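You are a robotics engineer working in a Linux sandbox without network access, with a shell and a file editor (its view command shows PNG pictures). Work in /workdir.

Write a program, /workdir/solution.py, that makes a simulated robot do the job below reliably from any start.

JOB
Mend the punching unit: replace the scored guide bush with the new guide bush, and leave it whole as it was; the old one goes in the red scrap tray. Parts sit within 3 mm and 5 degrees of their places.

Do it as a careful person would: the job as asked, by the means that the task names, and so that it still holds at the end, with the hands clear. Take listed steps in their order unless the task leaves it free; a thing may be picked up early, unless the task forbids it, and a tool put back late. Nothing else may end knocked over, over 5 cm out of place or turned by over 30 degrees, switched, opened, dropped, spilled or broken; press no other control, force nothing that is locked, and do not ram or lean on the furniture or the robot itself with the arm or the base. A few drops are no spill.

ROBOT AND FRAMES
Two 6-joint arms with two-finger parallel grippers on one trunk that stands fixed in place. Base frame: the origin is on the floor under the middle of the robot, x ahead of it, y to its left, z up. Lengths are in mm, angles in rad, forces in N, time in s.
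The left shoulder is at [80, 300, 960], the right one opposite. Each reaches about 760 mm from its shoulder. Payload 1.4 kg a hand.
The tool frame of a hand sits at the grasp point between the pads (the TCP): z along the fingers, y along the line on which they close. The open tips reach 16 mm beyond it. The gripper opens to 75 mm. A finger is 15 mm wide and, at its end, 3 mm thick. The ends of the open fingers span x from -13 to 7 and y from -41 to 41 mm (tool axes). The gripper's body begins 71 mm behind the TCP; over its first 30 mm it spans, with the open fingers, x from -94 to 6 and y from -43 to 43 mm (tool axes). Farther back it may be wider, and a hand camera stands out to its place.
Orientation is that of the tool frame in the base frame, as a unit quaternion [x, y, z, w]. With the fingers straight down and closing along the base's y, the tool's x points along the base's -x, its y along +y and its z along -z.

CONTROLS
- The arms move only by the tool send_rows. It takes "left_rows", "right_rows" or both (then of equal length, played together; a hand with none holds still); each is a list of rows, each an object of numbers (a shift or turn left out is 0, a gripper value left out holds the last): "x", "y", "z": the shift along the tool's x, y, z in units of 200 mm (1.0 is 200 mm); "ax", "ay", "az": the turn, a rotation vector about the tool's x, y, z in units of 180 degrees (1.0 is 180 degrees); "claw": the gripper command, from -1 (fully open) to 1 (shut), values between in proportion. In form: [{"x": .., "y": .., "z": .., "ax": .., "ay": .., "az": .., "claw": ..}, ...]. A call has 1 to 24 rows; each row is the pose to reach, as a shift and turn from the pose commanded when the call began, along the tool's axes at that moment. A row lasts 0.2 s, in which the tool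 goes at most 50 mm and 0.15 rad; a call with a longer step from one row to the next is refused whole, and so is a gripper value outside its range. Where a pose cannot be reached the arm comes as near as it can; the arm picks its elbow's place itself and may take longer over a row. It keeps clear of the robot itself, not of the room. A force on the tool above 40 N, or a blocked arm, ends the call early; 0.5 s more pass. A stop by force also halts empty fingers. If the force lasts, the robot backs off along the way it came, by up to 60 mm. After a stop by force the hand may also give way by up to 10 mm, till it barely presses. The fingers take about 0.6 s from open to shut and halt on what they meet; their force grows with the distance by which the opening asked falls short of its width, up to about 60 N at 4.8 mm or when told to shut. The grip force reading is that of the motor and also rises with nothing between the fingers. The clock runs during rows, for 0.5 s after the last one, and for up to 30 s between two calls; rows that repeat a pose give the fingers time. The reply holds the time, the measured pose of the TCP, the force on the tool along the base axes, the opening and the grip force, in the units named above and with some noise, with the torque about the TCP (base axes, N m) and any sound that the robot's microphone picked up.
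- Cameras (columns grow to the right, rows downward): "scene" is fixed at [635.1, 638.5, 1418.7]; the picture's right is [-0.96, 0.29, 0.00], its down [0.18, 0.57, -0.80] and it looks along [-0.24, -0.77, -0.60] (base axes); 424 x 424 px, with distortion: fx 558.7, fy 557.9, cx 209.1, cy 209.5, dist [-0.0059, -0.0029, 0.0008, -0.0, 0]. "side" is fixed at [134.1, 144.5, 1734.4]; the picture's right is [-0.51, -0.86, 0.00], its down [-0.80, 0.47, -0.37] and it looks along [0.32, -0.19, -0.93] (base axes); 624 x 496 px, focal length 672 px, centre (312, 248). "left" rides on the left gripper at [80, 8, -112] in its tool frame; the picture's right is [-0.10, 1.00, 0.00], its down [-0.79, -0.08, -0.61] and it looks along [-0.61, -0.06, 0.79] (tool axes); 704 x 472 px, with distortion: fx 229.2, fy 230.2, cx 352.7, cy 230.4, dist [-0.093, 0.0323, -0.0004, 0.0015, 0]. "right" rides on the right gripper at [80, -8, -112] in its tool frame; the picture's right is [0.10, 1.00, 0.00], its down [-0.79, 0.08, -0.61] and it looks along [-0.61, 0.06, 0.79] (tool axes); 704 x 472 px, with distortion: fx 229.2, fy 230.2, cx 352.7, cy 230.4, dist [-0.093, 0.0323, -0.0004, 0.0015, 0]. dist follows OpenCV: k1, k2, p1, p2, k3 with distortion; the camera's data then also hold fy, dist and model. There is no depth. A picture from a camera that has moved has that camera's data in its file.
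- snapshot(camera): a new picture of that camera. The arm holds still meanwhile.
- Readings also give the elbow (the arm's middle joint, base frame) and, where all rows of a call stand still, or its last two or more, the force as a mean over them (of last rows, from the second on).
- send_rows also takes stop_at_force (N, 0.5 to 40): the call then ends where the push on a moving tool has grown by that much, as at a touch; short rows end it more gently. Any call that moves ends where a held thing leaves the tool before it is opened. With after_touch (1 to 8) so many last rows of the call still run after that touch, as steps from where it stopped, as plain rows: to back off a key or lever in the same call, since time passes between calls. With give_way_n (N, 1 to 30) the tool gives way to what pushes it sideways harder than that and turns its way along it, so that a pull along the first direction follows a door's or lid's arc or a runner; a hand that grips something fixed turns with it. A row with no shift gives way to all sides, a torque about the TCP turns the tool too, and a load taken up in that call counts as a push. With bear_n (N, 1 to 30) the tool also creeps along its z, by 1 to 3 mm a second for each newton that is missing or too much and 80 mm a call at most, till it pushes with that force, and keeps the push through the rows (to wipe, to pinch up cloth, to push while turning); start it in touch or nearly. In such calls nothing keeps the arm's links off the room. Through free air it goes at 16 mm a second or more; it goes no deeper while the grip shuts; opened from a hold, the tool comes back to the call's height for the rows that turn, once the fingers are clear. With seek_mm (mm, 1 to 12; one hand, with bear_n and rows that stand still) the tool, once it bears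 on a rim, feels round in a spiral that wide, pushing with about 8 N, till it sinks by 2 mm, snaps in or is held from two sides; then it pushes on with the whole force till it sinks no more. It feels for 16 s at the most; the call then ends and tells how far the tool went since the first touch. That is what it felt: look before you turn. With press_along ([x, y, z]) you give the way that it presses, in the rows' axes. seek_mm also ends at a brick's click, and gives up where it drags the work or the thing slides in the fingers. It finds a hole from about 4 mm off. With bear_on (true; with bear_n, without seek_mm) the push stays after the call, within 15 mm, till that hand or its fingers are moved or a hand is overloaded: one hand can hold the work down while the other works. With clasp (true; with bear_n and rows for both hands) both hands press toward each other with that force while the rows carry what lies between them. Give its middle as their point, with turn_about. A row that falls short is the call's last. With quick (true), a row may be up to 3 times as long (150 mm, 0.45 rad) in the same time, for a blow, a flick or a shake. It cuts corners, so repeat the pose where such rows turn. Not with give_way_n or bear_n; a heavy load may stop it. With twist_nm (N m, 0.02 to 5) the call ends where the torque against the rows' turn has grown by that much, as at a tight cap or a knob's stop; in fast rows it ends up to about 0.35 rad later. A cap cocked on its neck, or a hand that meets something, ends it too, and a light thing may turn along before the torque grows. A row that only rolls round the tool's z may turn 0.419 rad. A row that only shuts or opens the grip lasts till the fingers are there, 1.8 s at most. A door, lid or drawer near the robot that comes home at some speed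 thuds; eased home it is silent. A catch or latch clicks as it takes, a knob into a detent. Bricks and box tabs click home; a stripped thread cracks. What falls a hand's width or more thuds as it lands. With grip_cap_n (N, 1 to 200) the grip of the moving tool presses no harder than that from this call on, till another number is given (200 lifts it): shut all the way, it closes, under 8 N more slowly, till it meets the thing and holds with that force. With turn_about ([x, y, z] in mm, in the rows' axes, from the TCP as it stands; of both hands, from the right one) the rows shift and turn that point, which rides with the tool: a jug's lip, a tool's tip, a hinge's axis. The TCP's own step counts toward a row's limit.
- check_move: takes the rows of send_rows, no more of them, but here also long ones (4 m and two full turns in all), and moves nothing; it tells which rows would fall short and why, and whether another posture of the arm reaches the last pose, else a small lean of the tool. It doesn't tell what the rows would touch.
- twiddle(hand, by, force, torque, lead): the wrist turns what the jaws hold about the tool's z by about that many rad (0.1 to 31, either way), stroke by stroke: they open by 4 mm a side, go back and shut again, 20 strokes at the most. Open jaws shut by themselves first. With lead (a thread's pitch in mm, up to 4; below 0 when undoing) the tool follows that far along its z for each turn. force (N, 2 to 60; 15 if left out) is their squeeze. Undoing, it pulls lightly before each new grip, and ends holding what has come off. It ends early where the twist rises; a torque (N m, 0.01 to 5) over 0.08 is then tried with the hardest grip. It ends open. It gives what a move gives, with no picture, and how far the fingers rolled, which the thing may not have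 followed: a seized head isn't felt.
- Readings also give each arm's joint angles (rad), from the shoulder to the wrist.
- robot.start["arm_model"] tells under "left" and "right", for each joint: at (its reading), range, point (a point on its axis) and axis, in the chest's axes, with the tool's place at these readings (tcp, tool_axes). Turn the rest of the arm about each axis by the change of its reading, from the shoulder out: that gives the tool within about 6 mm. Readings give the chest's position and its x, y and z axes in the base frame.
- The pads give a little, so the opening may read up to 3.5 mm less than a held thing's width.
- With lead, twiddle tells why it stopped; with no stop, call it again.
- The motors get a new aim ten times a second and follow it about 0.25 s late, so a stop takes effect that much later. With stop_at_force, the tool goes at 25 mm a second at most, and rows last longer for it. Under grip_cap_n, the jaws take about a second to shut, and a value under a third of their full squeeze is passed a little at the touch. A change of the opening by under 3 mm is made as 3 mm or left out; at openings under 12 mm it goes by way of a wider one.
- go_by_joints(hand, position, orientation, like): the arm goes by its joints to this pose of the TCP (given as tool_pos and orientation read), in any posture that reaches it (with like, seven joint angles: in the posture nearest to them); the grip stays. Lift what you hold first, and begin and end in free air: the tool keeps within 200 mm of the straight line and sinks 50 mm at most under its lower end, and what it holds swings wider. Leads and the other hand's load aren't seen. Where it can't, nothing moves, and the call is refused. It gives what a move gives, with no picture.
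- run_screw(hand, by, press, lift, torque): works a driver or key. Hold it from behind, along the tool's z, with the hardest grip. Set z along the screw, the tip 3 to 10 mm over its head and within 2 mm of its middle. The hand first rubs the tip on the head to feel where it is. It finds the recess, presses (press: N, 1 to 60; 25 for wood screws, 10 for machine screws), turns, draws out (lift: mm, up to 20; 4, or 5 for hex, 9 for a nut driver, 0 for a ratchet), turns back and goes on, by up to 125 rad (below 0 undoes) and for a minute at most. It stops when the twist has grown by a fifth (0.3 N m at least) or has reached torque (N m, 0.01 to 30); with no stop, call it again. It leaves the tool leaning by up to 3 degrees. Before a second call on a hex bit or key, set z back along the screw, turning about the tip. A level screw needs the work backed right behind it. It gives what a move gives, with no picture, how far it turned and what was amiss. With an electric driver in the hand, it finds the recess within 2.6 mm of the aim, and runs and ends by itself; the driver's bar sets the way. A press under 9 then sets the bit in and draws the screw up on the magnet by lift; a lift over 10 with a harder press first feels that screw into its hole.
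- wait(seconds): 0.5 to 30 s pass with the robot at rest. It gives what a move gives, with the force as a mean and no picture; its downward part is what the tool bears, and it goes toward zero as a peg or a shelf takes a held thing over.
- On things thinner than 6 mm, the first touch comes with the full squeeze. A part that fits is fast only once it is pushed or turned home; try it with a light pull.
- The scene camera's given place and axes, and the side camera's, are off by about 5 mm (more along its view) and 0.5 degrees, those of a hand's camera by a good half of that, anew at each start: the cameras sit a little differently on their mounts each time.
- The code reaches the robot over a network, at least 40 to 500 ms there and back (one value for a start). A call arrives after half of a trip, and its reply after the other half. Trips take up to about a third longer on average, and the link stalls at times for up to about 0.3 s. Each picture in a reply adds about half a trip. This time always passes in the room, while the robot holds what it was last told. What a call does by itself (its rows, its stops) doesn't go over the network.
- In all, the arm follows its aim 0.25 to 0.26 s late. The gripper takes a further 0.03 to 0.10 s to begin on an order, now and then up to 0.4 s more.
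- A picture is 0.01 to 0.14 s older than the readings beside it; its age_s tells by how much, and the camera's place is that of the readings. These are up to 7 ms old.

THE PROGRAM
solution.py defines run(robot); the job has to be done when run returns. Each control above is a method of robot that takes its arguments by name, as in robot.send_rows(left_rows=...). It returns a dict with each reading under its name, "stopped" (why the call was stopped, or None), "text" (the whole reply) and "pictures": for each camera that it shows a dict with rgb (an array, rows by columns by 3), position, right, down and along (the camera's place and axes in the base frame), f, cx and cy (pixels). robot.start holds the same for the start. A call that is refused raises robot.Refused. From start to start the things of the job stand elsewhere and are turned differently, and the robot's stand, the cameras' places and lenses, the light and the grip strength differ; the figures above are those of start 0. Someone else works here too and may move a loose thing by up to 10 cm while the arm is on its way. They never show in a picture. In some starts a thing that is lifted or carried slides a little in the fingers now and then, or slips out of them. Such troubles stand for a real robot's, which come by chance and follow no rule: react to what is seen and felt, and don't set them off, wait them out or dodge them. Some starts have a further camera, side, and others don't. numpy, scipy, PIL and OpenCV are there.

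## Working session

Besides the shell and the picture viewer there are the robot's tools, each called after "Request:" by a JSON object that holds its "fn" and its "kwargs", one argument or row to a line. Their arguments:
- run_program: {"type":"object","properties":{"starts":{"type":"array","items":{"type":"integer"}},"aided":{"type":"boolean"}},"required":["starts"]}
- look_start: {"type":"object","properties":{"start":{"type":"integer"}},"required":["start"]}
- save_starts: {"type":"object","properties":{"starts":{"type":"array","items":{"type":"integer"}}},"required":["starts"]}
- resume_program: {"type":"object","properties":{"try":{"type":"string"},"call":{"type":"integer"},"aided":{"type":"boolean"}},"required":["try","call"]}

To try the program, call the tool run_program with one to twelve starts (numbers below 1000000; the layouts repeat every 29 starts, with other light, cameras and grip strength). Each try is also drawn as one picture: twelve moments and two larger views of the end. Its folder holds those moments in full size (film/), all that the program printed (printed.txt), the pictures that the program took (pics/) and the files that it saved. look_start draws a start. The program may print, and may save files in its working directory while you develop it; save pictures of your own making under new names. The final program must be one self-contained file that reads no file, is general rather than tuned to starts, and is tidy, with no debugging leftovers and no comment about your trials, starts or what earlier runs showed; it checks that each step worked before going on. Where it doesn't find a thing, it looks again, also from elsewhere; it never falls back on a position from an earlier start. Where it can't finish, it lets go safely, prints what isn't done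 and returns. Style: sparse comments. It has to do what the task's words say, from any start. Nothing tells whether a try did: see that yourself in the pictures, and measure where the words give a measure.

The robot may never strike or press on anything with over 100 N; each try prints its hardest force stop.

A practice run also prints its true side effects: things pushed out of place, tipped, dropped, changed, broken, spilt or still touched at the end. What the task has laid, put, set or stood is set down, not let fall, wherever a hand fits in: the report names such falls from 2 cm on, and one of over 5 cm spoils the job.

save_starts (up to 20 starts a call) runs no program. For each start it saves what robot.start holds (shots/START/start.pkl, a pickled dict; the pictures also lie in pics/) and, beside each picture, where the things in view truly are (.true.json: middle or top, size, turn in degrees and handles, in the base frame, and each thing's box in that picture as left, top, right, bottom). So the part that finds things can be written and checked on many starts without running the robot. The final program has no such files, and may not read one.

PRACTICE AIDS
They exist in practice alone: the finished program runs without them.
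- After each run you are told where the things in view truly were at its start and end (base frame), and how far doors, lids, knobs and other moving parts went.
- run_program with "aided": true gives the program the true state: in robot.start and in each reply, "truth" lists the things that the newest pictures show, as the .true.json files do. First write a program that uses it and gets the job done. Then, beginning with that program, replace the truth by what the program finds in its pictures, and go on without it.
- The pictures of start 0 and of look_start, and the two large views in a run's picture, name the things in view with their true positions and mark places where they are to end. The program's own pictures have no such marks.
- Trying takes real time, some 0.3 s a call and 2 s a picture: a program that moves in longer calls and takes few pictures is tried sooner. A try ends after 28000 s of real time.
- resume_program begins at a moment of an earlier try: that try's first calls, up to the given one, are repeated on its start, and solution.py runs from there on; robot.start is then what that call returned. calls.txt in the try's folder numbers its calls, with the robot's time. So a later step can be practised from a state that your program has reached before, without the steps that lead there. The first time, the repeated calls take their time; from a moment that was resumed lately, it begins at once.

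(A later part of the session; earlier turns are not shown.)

View /tmp/m_side0.png

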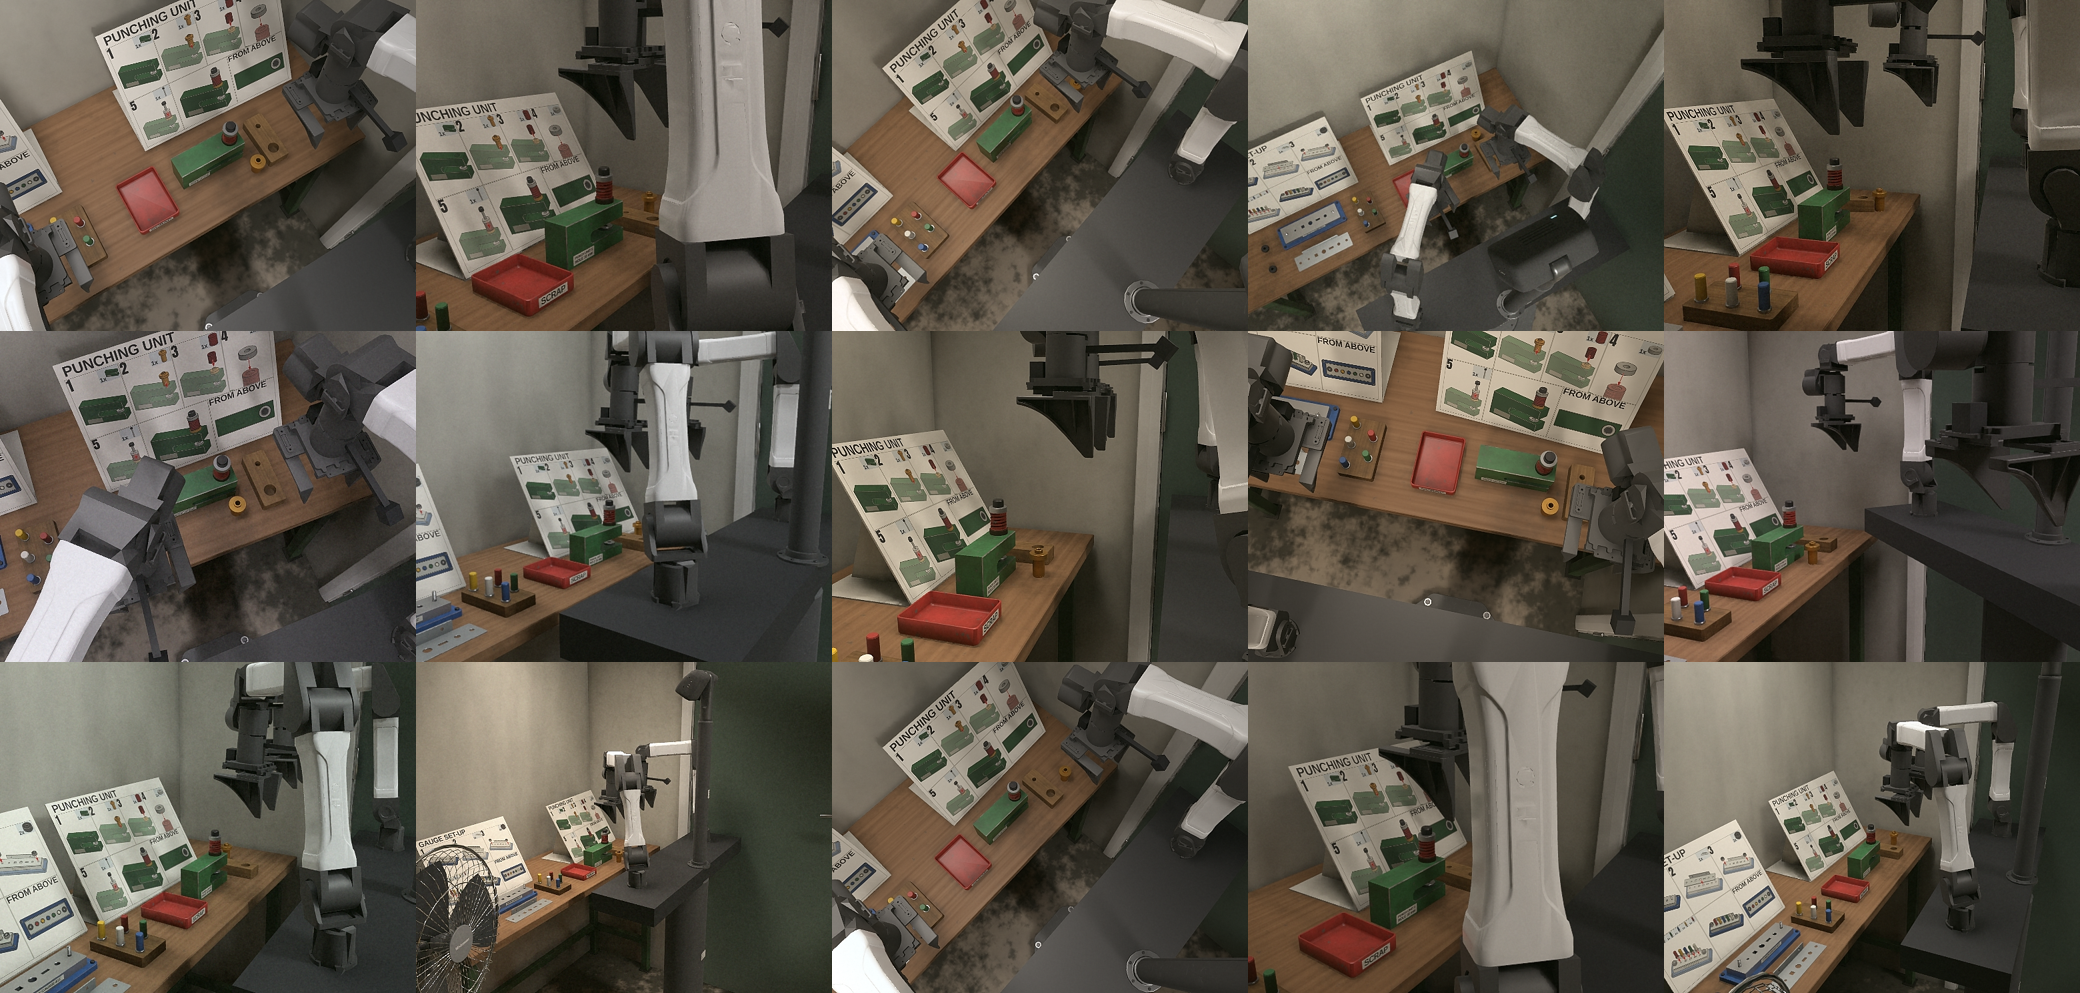

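View /tmp/m_scene0.png

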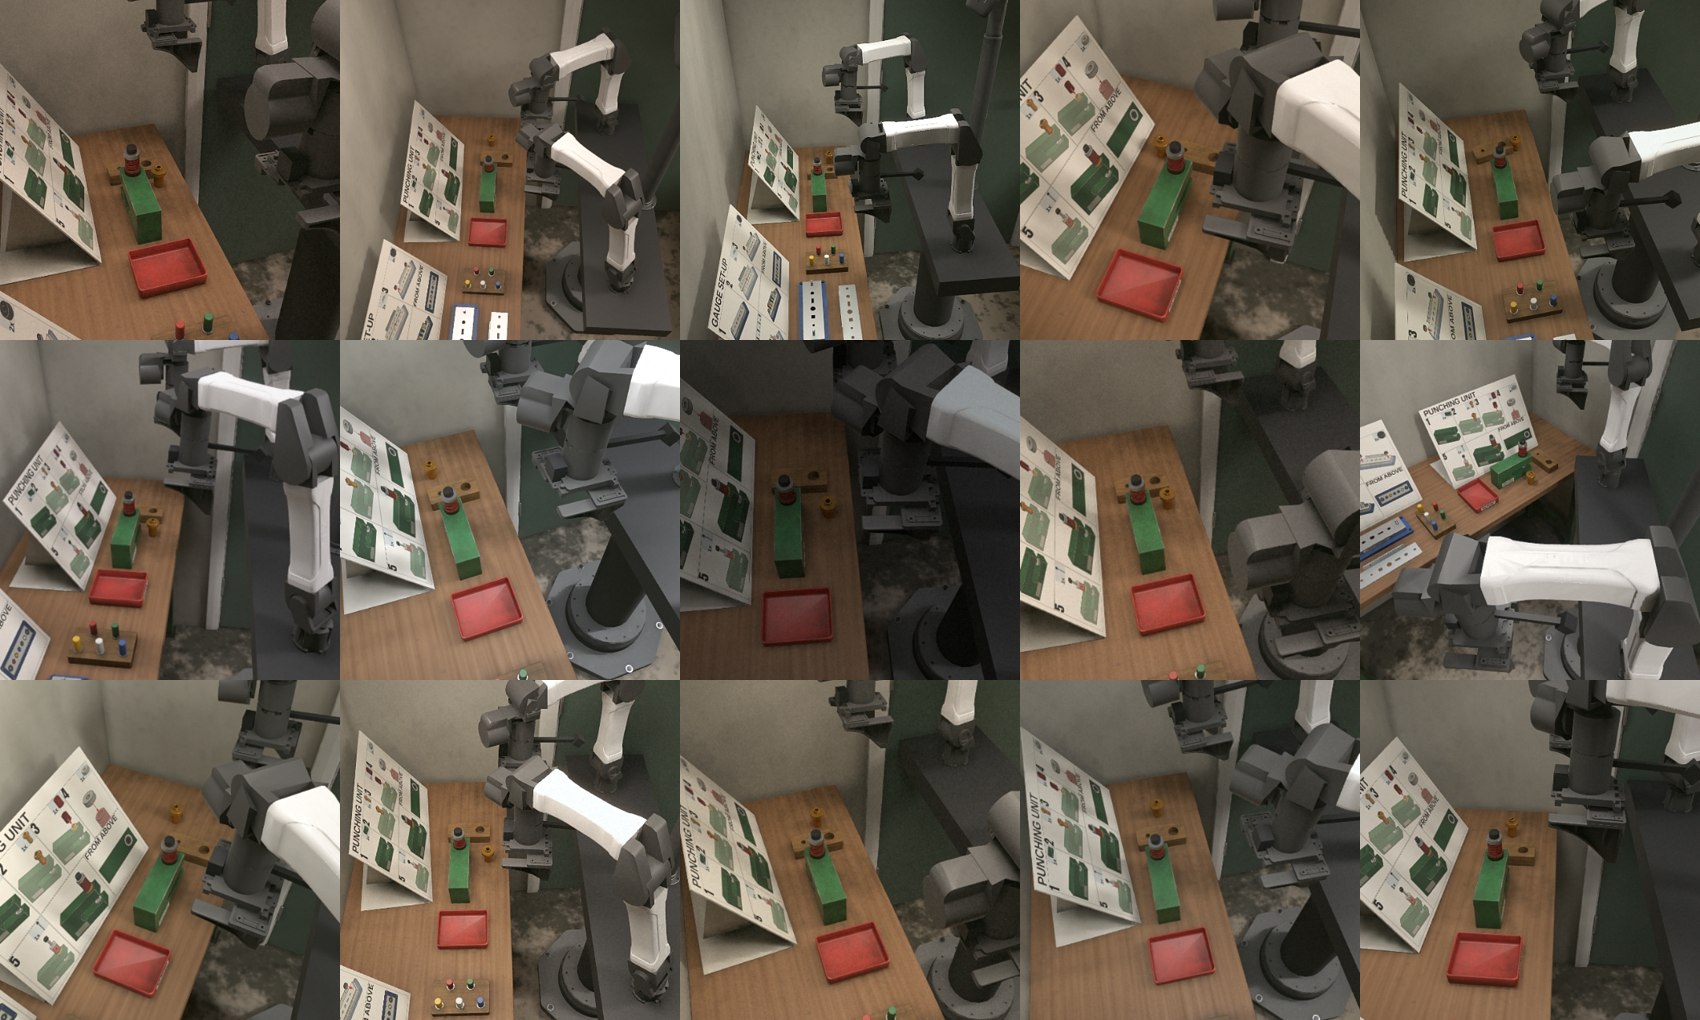

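```bash
mkdir -p /workdir/dev; cd /workdir; cat > dev/base.py <<'E'
import numpy as np, cv2, pickle, time
from scipy.spatial.transform import Rotation as Rot

def down(yaw=0.0, pitch=0.0, roll=0.0):
    """fingers down; yaw about base z (deg); pitch>0 swings the fingers forward"""
    R0=np.diag([-1.,1,-1])
    return Rot.from_euler('z',yaw,degrees=True).as_matrix()@Rot.from_euler('y',-pitch,degrees=True).as_matrix()@Rot.from_euler('x',roll,degrees=True).as_matrix()@R0

class Arm:
    def __init__(s,robot,side):
        s.robot,s.side=robot,side
        s.take(robot.start); s.cp,s.cR=s.p.copy(),s.R.copy()
    def take(s,r):
        s.last=r
        s.p=np.array(r[s.side+'_tool_pos']); s.R=Rot.from_quat(r[s.side+'_orientation']).as_matrix()
        s.f=np.array(r[s.side+'_ft_force']); s.gap=r[s.side+'_finger_gap']
    def rows(s,poses,claw=None):
        out=[]
        for p,R in poses:
            d=s.cR.T@(p-s.cp)/200; a=Rot.from_matrix(s.cR.T@R).as_rotvec()/np.pi
            row=dict(x=float(d[0]),y=float(d[1]),z=float(d[2]),ax=float(a[0]),ay=float(a[1]),az=float(a[2]))
            if claw is not None: row['claw']=float(claw)
            out.append(row)
        return out
    def send(s,poses,claw=None,**kw):
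        r=s.robot.send_rows(**{s.side+'_rows':s.rows(poses,claw)},**kw)
        s.take(r); s.cp,s.cR=poses[-1][0].copy(),poses[-1][1].copy()
        return r
    def move(s,p,R=None,step=30,claw=None,hold=0,**kw):
        p=np.array(p,float); R=s.cR if R is None else R
        rv=Rot.from_matrix(s.cR.T@R).as_rotvec()
        n=int(max(1,np.ceil(np.linalg.norm(p-s.cp)/step),np.ceil(np.linalg.norm(rv)/0.12)))
        poses=[(s.cp+(p-s.cp)*k/n,s.cR@Rot.from_rotvec(rv*k/n).as_matrix()) for k in range(1,n+1)]
        poses+=[poses[-1]]*hold
        for i in range(0,len(poses),24):
            r=s.send(poses[i:i+24],claw,**kw)
            if r['stopped']: print('STOP',r['stopped']); break
        return r
    def report(s,tag=''):
        e=Rot.from_matrix(s.R@s.cR.T).as_rotvec(degrees=True)
        print(tag,s.side,'cmd',s.cp.round(1),'err',(s.p-s.cp).round(1),'rot',e.round(2),'f',s.f,'gap',s.gap,'q',s.last[s.side+'_joint angles'],'t',s.last['clock'])
E
cat > dev/e1.py <<'E'
def run(robot):
    A=Arm(robot,'right'); log=[]
    def snap(tag):
        r=robot.snapshot(camera='right'); A.take(r); A.report(tag); log.append((tag,r,A.cp.copy(),A.cR.copy()))
        return r
    r=A.move([400,-122,960],down()); print(r['text']); print(list(r.keys()), list(r['pictures'])); r=snap('a'); print(r['text']); print(r.get('truth'))
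    A.move([483,-122,930],down()); snap('b')
    A.move([520,-122,960],down(0,25)); snap('leaf')
    A.move([420,-122,920],down(0,0)); snap('c')
    A.move([420,-160,880],down(0,20)); snap('d')
    A.move([420,-170,840],down(0,20)); snap('e')
    A.move([420,-170,920],down(0,0))
    A.move([463,-215,850],down(0,0)); snap('f')
    A.move([463,-215,930],down(0,0))
    A.move([483,-122,930],down(45,0)); snap('g')
    A.move([483,-122,930],down(90,0)); snap('h')
    A.move([483,-122,930],down(0,0)); snap('i')
    A.move([483,-122,930],down(-45,0)); snap('j')
    pickle.dump(log,open('log.pkl','wb'))
E
cat dev/base.py dev/e1.py > solution.py
```

```text
(no output)
```

Request:
{"fn": "run_program", "kwargs": {
  "starts": [0],
  "aided": true
}}

```text
start 0: the program crashed; ended at 2 s after 2 calls; force stops 0; side effects: none; picture: runs/003_start0/film.png
truly, at the start (base frame, mm): guide bush middle [415.0, -159.0, 767.0], turned -17.0 degrees; stripper spring middle [483.0, -122.0, 849.0], turned -90.0 degrees; spring collar middle [483.0, -122.0, 871.0], turned -90.0 degrees; headed punch middle [483.0, -122.0, 838.0], turned -90.0 degrees; scored guide bush middle [483.0, -122.0, 811.0], turned -90.0 degrees; red scrap tray top [473.0, 100.0, 744.0], turned -90.0 degrees; blue plug gauge middle [425.0, 297.0, 773.0], turned -90.0 degrees; green plug gauge middle [449.0, 253.0, 773.0], turned -90.0 degrees; white plug gauge middle [473.0, 297.0, 773.0], turned -90.0 degrees; tool block middle [463.0, -215.0, 755.0], turned -90.0 degrees; red plug gauge middle [497.0, 253.0, 773.0], turned -90.0 degrees; gauge block middle [473.0, 275.0, 751.0], turned -90.0 degrees; yellow plug gauge middle [521.0, 297.0, 773.0], turned -90.0 degrees; punching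 unit frame middle [483.0, -66.0, 781.0], turned -90.0 degrees; stamped bracket middle [417.0, 470.0, 751.0], turned -90.0 degrees; scrap tray middle [473.0, 100.0, 754.0], turned -90.0 degrees
truly, at the end (base frame, mm): guide bush middle [415.0, -159.0, 767.0], turned -17.0 degrees; stripper spring middle [483.0, -122.0, 849.0], turned -90.0 degrees; spring collar middle [483.0, -122.0, 871.0], turned -90.0 degrees; headed punch middle [483.0, -122.0, 838.0], turned -90.0 degrees; scored guide bush middle [483.0, -122.0, 811.0], turned -90.0 degrees; red scrap tray top [473.0, 100.0, 744.0], turned -90.0 degrees; punching unit frame middle [483.0, -66.0, 781.0], turned -90.0 degrees; tool block middle [463.0, -215.0, 755.0], turned -90.0 degrees; blue plug gauge middle [425.0, 297.0, 773.0], turned -90.0 degrees; green plug gauge middle [449.0, 253.0, 773.0], turned -90.0 degrees; white plug gauge middle [473.0, 297.0, 773.0], turned -90.0 degrees; leaflet middle [678.0, -166.0, 873.0], turned -92.0 degrees; red plug gauge middle [497.0, 253.0, 773.0], turned -90.0 degrees; gauge block middle [473.0, 275.0, 751.0], turned -90.0 degrees; scrap tray middle [473.0, 100.0, 754.0], turned -90.0 degrees; yellow plug gauge middle [521.0, 297.0, 773.0], turned -90.0 degrees
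clock: 1.6
left_tool_pos: [306.2, 300.7, 1021.0]
left_orientation: [0.006, 1.0, 0.004, 0.002]
left_ft_force: [0.5, 0.2, -0.2]
left_moment: [0.02, -0.02, -0.03]
left_finger_gap: 74.9
left_finger_force: 0.0
left_joint angles: [0.005, 0.077, 0.0, 1.583, 1.478, 1.58, -0.005]
left_elbow: [100.0, 300.1, 1223.1]
right_tool_pos: [396.8, -122.6, 963.3]
right_orientation: [-0.001, 1.0, 0.004, 0.003]
right_ft_force: [-7.2, -3.5, -3.1]
right_moment: [0.07, 0.01, 0.06]
right_finger_gap: 74.9
right_finger_force: 0.1
right_joint angles: [0.435, 0.592, 0.0, 1.121, 1.422, 1.566, 0.431]
right_elbow: [212.0, -230.0, 1179.0]
right joints allow a turn about the tool's z of: [1.571, -2.618]
chest position: [0.0, 0.0, 960.0]
chest axes: [[1.0, 0.0, 0.0], [0.0, 1.0, 0.0], [0.0, 0.0, 1.0]]
['stopped', 'text', 'clock', 'left_tool_pos', 'left_orientation', 'left_ft_force', 'left_moment', 'left_finger_gap', 'left_finger_force', 'left_joint angles', 'left_elbow', 'right_tool_pos', 'right_orientation', 'right_ft_force', 'right_moment', 'right_finger_gap', 'right_finger_force', 'right_joint angles', 'right_elbow', "right joints allow a turn about the tool's z of", 'chest position', 'chest axes', 'truth', 'pictures'] []
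Traceback (most recent call last):
  File "solution.py", line 47, in run
    r=A.move([400,-122,960],down()); print(r['text']); print(list(r.keys()), list(r['pictures'])); r=snap('a'); print(r['text']); print(r.get('truth'))
                                                                                                     ~~~~^^^^^
  File "solution.py", line 45, in snap
    r=robot.snapshot(camera='right'); A.take(r); A.report(tag); log.append((tag,r,A.cp.copy(),A.cR.copy()))
                                      ~~~~~~^^^
  File "solution.py", line 15, in take
    s.p=np.array(r[s.side+'_tool_pos']); s.R=Rot.from_quat(r[s.side+'_orientation']).as_matrix()
                 ~^^^^^^^^^^^^^^^^^^^^
KeyError: 'right_tool_pos'
```

```bash
cd /workdir; sed -i "s/r=robot.snapshot(camera='right'); A.take(r); A.report(tag); log.append((tag,r,A.cp.copy(),A.cR.copy()))/r=robot.snapshot(camera='right'); A.report(tag); log.append((tag,r,A.last,A.cp.copy(),A.cR.copy()))/" dev/e1.py; sed -i "s/print(r\['text'\]); print(list(r.keys()), list(r\['pictures'\])); r=snap('a'); print(r\['text'\]); print(r.get('truth'))/r=snap('a'); print(r['text']); print(list(r.keys())); print(r.get('truth'))/" dev/e1.py; cat dev/base.py dev/e1.py > solution.py
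```

```text
(no output)
```

Request:
{"fn": "run_program", "kwargs": {
  "starts": [0],
  "aided": true
}}

```text
start 0: the program ran to its end; ended at 24 s after 24 calls; force stops 0; side effects: none; picture: runs/004_start0/film.png
truly, at the start (base frame, mm): guide bush middle [415.0, -159.0, 767.0], turned -17.0 degrees; stripper spring middle [483.0, -122.0, 849.0], turned -90.0 degrees; spring collar middle [483.0, -122.0, 871.0], turned -90.0 degrees; headed punch middle [483.0, -122.0, 838.0], turned -90.0 degrees; scored guide bush middle [483.0, -122.0, 811.0], turned -90.0 degrees; red scrap tray top [473.0, 100.0, 744.0], turned -90.0 degrees; blue plug gauge middle [425.0, 297.0, 773.0], turned -90.0 degrees; green plug gauge middle [449.0, 253.0, 773.0], turned -90.0 degrees; white plug gauge middle [473.0, 297.0, 773.0], turned -90.0 degrees; tool block middle [463.0, -215.0, 755.0], turned -90.0 degrees; red plug gauge middle [497.0, 253.0, 773.0], turned -90.0 degrees; gauge block middle [473.0, 275.0, 751.0], turned -90.0 degrees; yellow plug gauge middle [521.0, 297.0, 773.0], turned -90.0 degrees; punching unit frame middle [483.0, -66.0, 781.0], turned -90.0 degrees; stamped bracket middle [417.0, 470.0, 751.0], turned -90.0 degrees; scrap tray middle [473.0, 100.0, 754.0], turned -90.0 degrees
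truly, at the end (base frame, mm): guide bush middle [415.0, -159.0, 767.0], turned -17.0 degrees; stripper spring middle [483.0, -122.0, 849.0], turned -90.0 degrees; spring collar middle [483.0, -122.0, 871.0], turned -90.0 degrees; headed punch middle [483.0, -122.0, 838.0], turned -90.0 degrees; scored guide bush middle [483.0, -122.0, 811.0], turned -90.0 degrees; red scrap tray top [473.0, 100.0, 744.0], turned -90.0 degrees; punching unit frame middle [483.0, -66.0, 781.0], turned -90.0 degrees; tool block middle [463.0, -215.0, 755.0], turned -90.0 degrees; leaflet middle [678.0, -166.0, 873.0], turned -92.0 degrees; blue plug gauge middle [425.0, 297.0, 773.0], turned -90.0 degrees; green plug gauge middle [449.0, 253.0, 773.0], turned -90.0 degrees; scrap tray middle [473.0, 100.0, 754.0], turned -90.0 degrees; white plug gauge middle [473.0, 297.0, 773.0], turned -90.0 degrees; red plug gauge middle [497.0, 253.0, 773.0], turned -90.0 degrees; gauge block middle [473.0, 275.0, 751.0], turned -90.0 degrees; yellow plug gauge middle [521.0, 297.0, 773.0], turned -90.0 degrees
 800.0]}, {'name': 'white plug gauge', 'centre': [473.0, 297.0, 773.0], 'size': [19.0, 19.0, 54.0], 'yaw': -90.0, 'tilt': 0, 'foot_top_z': [746.0, 800.0]}, {'name': 'leaflet', 'centre': [678.0, -166.0, 873.0], 'size': [420.0, 193.0, 265.0], 'yaw': -92.0, 'tilt': 0, 'foot_top_z': [740.0, 1005.0]}, {'name': 'red plug gauge', 'centre': [497.0, 253.0, 773.0], 'size': [19.0, 19.0, 54.0], 'yaw': -90.0, 'tilt': 0, 'foot_top_z': [746.0, 800.0]}, {'name': 'gauge block', 'centre': [473.0, 275.0, 751.0], 'size': [80.0, 136.0, 22.0], 'yaw': -90.0, 'tilt': 0, 'foot_top_z': [740.0, 762.0]}, {'name': 'scrap tray', 'centre': [473.0, 100.0, 754.0], 'size': [100.0, 130.0, 28.0], 'yaw': -90.0, 'tilt': 0, 'foot_top_z':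 [740.0, 768.0]}, {'name': 'yellow plug gauge', 'centre': [521.0, 297.0, 773.0], 'size': [19.0, 19.0, 54.0], 'yaw': -90.0, 'tilt': 0, 'foot_top_z': [746.0, 800.0]}]
b right cmd [ 483. -122.  930.] err [-28.5   2.4  12.2] rot [ 0.69 -1.03 -0.34] f [-5.4 -2.4 -1.8] gap 74.9 q [0.387, 0.873, 0.0, 0.724, 1.524, 1.566, 0.394] t 3.1
leaf right cmd [ 520. -122.  960.] err [-28.6  -0.2   3.8] rot [ 0.07  0.87 -0.34] f [6.4 2.6 2.2] gap 74.9 q [0.414, 0.565, 0.0, 1.169, 1.019, 1.737, 0.387] t 4.8
c right cmd [ 420. -122.  920.] err [-24.3  -1.2  11.2] rot [ 0.23 -1.6   0.  ] f [ 1.  -0.3  1.3] gap 74.9 q [0.438, 0.562, 0.0, 1.293, 1.262, 1.58, 0.438] t 6.5
d right cmd [ 420. -160.  880.] err [-30.6   5.4   7.5] rot [ 0.4   0.77 -0.28] f [ 4.2  1.7 -0.2] gap 74.9 q [0.428, 0.258, 0.0, 1.897, 0.675, 1.703, 0.414] t 8.0
e right cmd [ 420. -170.  840.] err [-27.9   3.8  13.3] rot [ 0.47 -0.87 -0.03] f [2.7 1.7 0.4] gap 74.9 q [0.4, 0.283, 0.0, 2.021, 0.497, 1.703, 0.379] t 9.3
f right cmd [ 463. -215.  850.] err [-33.8   0.5  13. ] rot [-0.46 -0.23 -0.23] f [-3.2 -0.7  1.2] gap 74.9 q [0.208, 0.644, 0.0, 1.436, 1.059, 1.58, 0.213] t 12.2
g right cmd [ 483. -122.  930.] err [-29.2  -3.7  12.3] rot [ 0.42 -1.31 -0.95] f [-7.7 -4.3 -3.9] gap 74.9 q [0.45, 0.859, 0.0, 0.75, 1.511, 1.574, -0.319] t 15.7
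h right cmd [ 483. -122.  930.] err [-29.9  -2.    4.5] rot [-0.32  0.49 -0.81] f [4.9 3.  0.8] gap 74.9 q [0.51, 0.766, 0.0, 0.949, 1.438, 1.573, -1.047] t 17.9
i right cmd [ 483. -122.  930.] err [-29.2   0.4  11.4] rot [ 0.34 -0.69  0.57] f [7.1 1.7 1.8] gap 74.9 q [0.387, 0.878, 0.0, 0.721, 1.529, 1.571, 0.379] t 21.6
j right cmd [ 483. -122.  930.] err [-31.3   0.5   4.1] rot [-0.35  0.64  0.59] f [1.2 0.2 0.2] gap 74.9 q [0.337, 0.75, 0.0, 0.976, 1.429, 1.573, 1.112] t 23.9
```

```bash
cd /workdir; ls runs/004_start0 runs/004_start0/pics; head -c 600 runs/004_start0/printed.txt; cat runs/004_start0/calls.txt | cut -c1-200 | head -8; python3 - <<'E'
import pickle
L=pickle.load(open('runs/004_start0/log.pkl','rb'))
print(L[1][2]['text']); print(L[1][2]['stopped']); print(L[1][1].keys(), L[1][1]['text']); print({k:v for k,v in L[1][1]['pictures']['right'].items() if k!='rgb'})
from PIL import Image
import numpy as np
ims=[l[1]['pictures']['right']['rgb'] for l in L]
Image.fromarray(np.vstack([np.hstack(ims[0:2]),np.hstack(ims[2:4]),np.hstack(ims[4:6])])).save('/tmp/a.png')
Image.fromarray(np.vstack([np.hstack(ims[6:8]),np.hstack(ims[8:10])])).save('/tmp/b.png')
E
```

```text
runs/004_start0:
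calls.txt
film
film.png
log.pkl
pics
printed.txt
solution.py

runs/004_start0/pics:
000_left.json
000_left.png
000_right.json
000_right.png
000_scene.json
000_scene.png
000_side.json
000_side.png
002_right.json
002_right.png
004_right.json
004_right.png
006_right.json
006_right.png
009_right.json
009_right.png
011_right.json
011_right.png
013_right.json
013_right.png
017_right.json
017_right.png
020_right.json
020_right.png
023_right.json
023_right.png
025_right.json
025_right.png
028_right.json
028_right.png
a right cmd [ 400. -122.  960.] err [-3.3 -0.2  3.2] rot [ 0.46 -0.34  0.11] f [-5.5 -2.8 -2.2] gap 74.9 q [0.435, 0.592, 0.0, 1.122, 1.421, 1.566, 0.433] t 1.6
taken
['stopped', 'text', 'taken', 'truth', 'pictures']
[{'name': 'guide bush', 'centre': [415.0, -159.0, 767.0], 'size': [36.0, 36.0, 55.0], 'yaw': -17.0, 'tilt': 0, 'foot_top_z': [740.0, 795.0]}, {'name': 'stripper spring', 'centre': [483.0, -122.0, 849.0], 'size': [32.0, 30.0, 34.0], 'yaw': -90.0, 'tilt': 0, 'foot_top_z': [832.0, 866.0]}, {'name': 'spring collar', 'centre': [483.0, -122.0, 871.0], 'size': [34.0, 34.0, 10.0], 'yaw': 1 1.6 s send_rows
2 1.8 s snapshot
3 3.1 s send_rows
4 3.3 s snapshot
5 4.8 s send_rows
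6 4.9 s snapshot
7 6.5 s send_rows
8 6.7 s snapshot
clock: 3.1
left_tool_pos: [306.2, 300.7, 1021.0]
left_orientation: [0.006, 1.0, 0.004, 0.002]
left_ft_force: [0.5, -0.1, -0.7]
left_moment: [0.01, 0.0, 0.02]
left_finger_gap: 74.9
left_finger_force: 0.0
left_joint angles: [0.005, 0.077, 0.0, 1.583, 1.478, 1.58, -0.005]
left_elbow: [100.0, 300.1, 1223.1]
right_tool_pos: [454.5, -119.6, 942.2]
right_orientation: [0.003, 1.0, 0.006, 0.009]
right_ft_force: [-5.4, -2.4, -1.8]
right_moment: [0.04, -0.06, -0.04]
right_finger_gap: 74.9
right_finger_force: 0.0
right_joint angles: [0.387, 0.873, 0.0, 0.724, 1.524, 1.566, 0.394]
right_elbow: [265.8, -216.0, 1130.0]
right hand out of reach, approached as far as the arm can: row 3 (row 3: joint 4 at its end (1 is at the shoulder); short by 31.0 mm and 0.0 rad)
right joints allow a turn about the tool's z of: [1.571, -2.443]
chest position: [0.0, 0.0, 960.0]
chest axes: [[1.0, 0.0, 0.0], [0.0, 1.0, 0.0], [0.0, 0.0, 1.0]]
None
dict_keys(['stopped', 'text', 'taken', 'truth', 'pictures']) taken
{'position': array([ 371.9, -128.9, 1052.3]), 'right': array([-0.0897,  0.9959,  0.0112]), 'down': array([0.7769, 0.0629, 0.6265]), 'along': array([ 0.6231,  0.0648, -0.7794]), 'f': 229.2, 'cx': 352.7, 'cy': 230.4, 'fy': 230.2, 'dist': array([-0.093 ,  0.0323, -0.0004,  0.0015,  0.    ]), 'model': 'radial', 'age_s': 0.025}
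```

View /tmp/a.png

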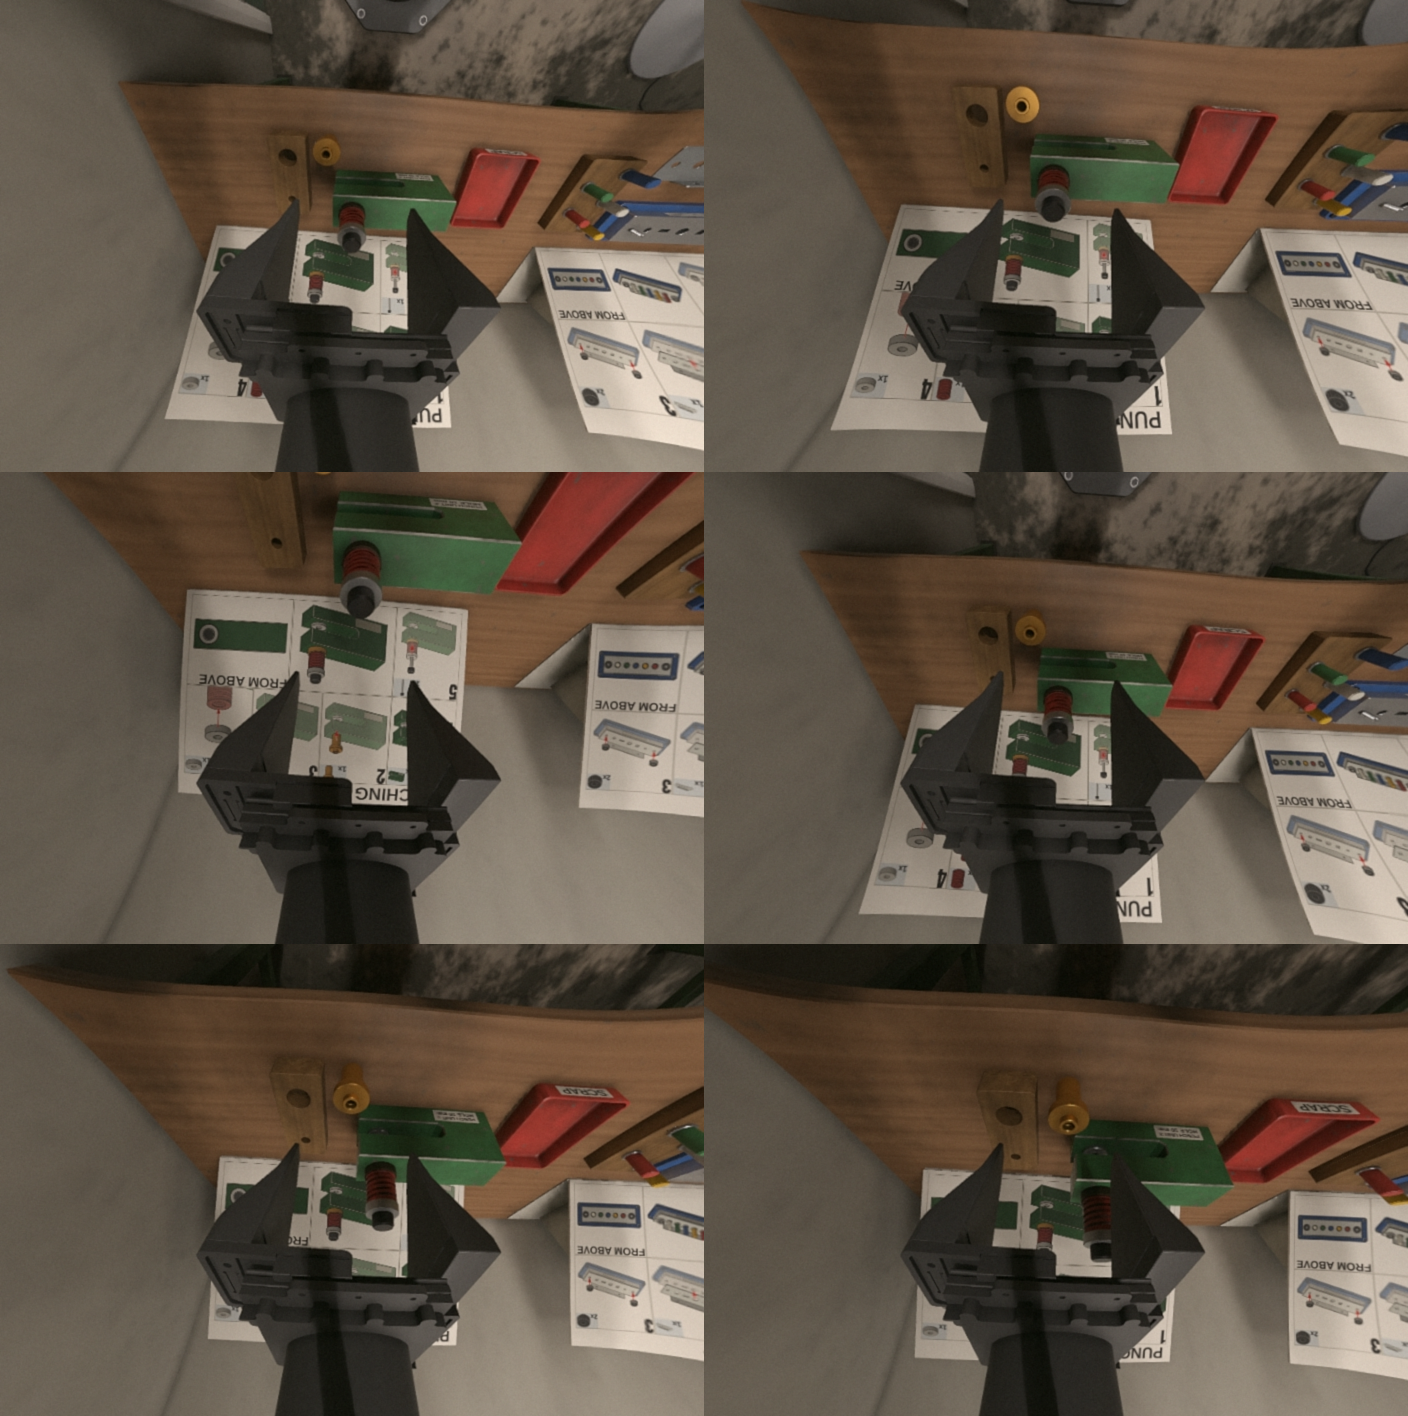

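View /tmp/b.png

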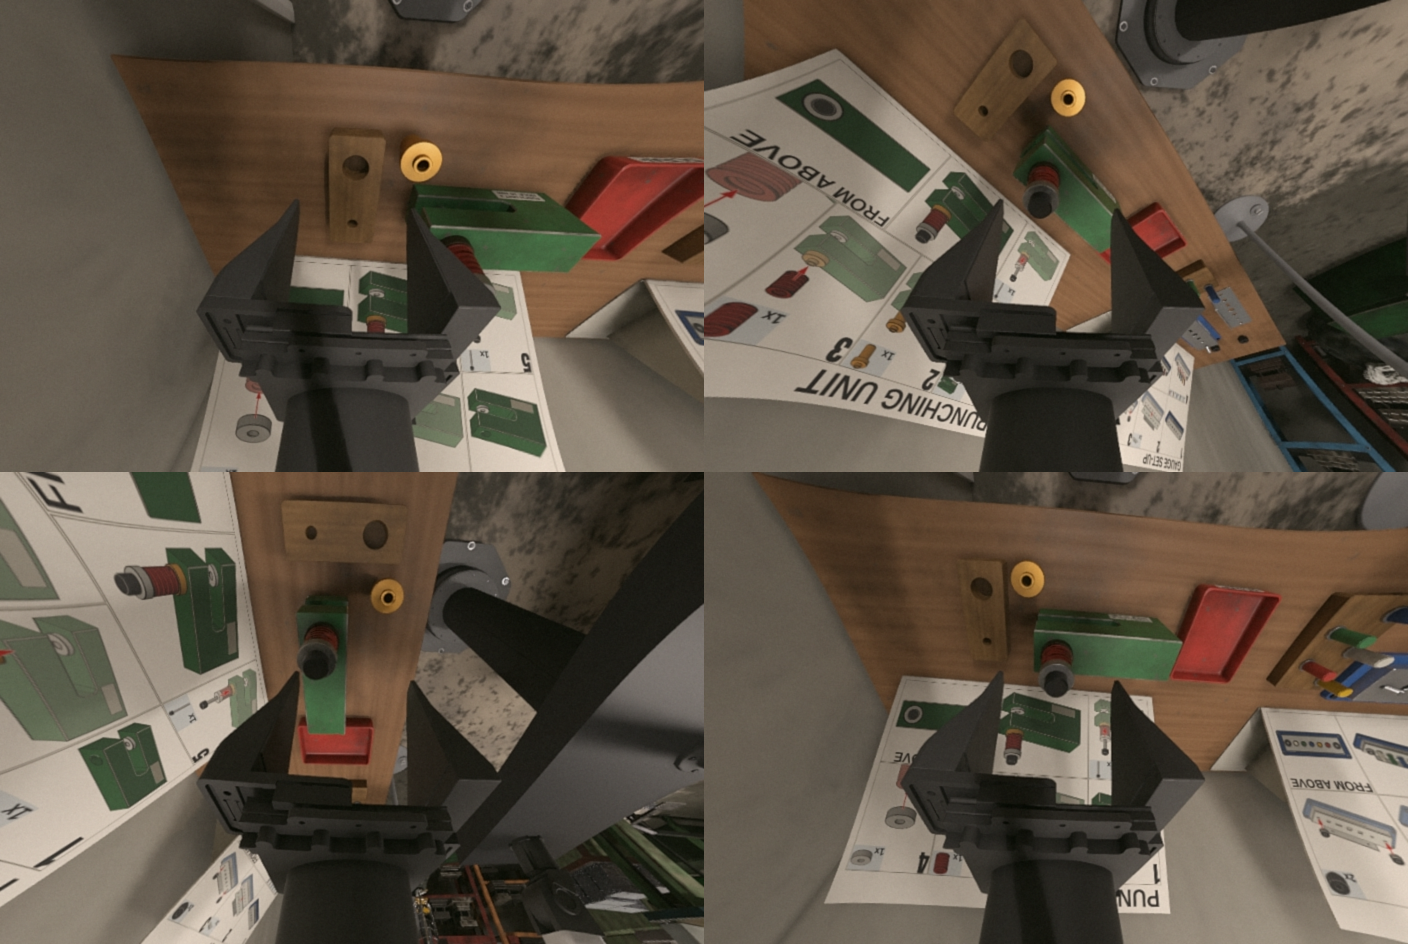

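```bash
cd /workdir; python3 - <<'E'
import pickle
L=pickle.load(open('runs/004_start0/log.pkl','rb'))
from PIL import Image
import numpy as np
def crop(i,box,k): 
    im=Image.fromarray(L[i][1]['pictures']['right']['rgb']).crop(box).rotate(180)
    return im.resize((im.width*k,im.height*k),Image.BICUBIC)
im=Image.new('RGB',(1800,1500))
im.paste(crop(5,(260,110,540,330),4),(0,0))
im.paste(crop(2,(310,20,420,160),6),(1120,0))
im.paste(crop(6,(310,120,460,250),4),(0,900))
im.paste(crop(8,(90,50,260,170),5),(620,900))
im.save('/tmp/a.png')
im=Image.open('shots/5/pics/000_side.png').crop((60,0,460,300)); im.resize((1600,1200),Image.BICUBIC).save('/tmp/b.png')
E
```

```text
(no output)
```

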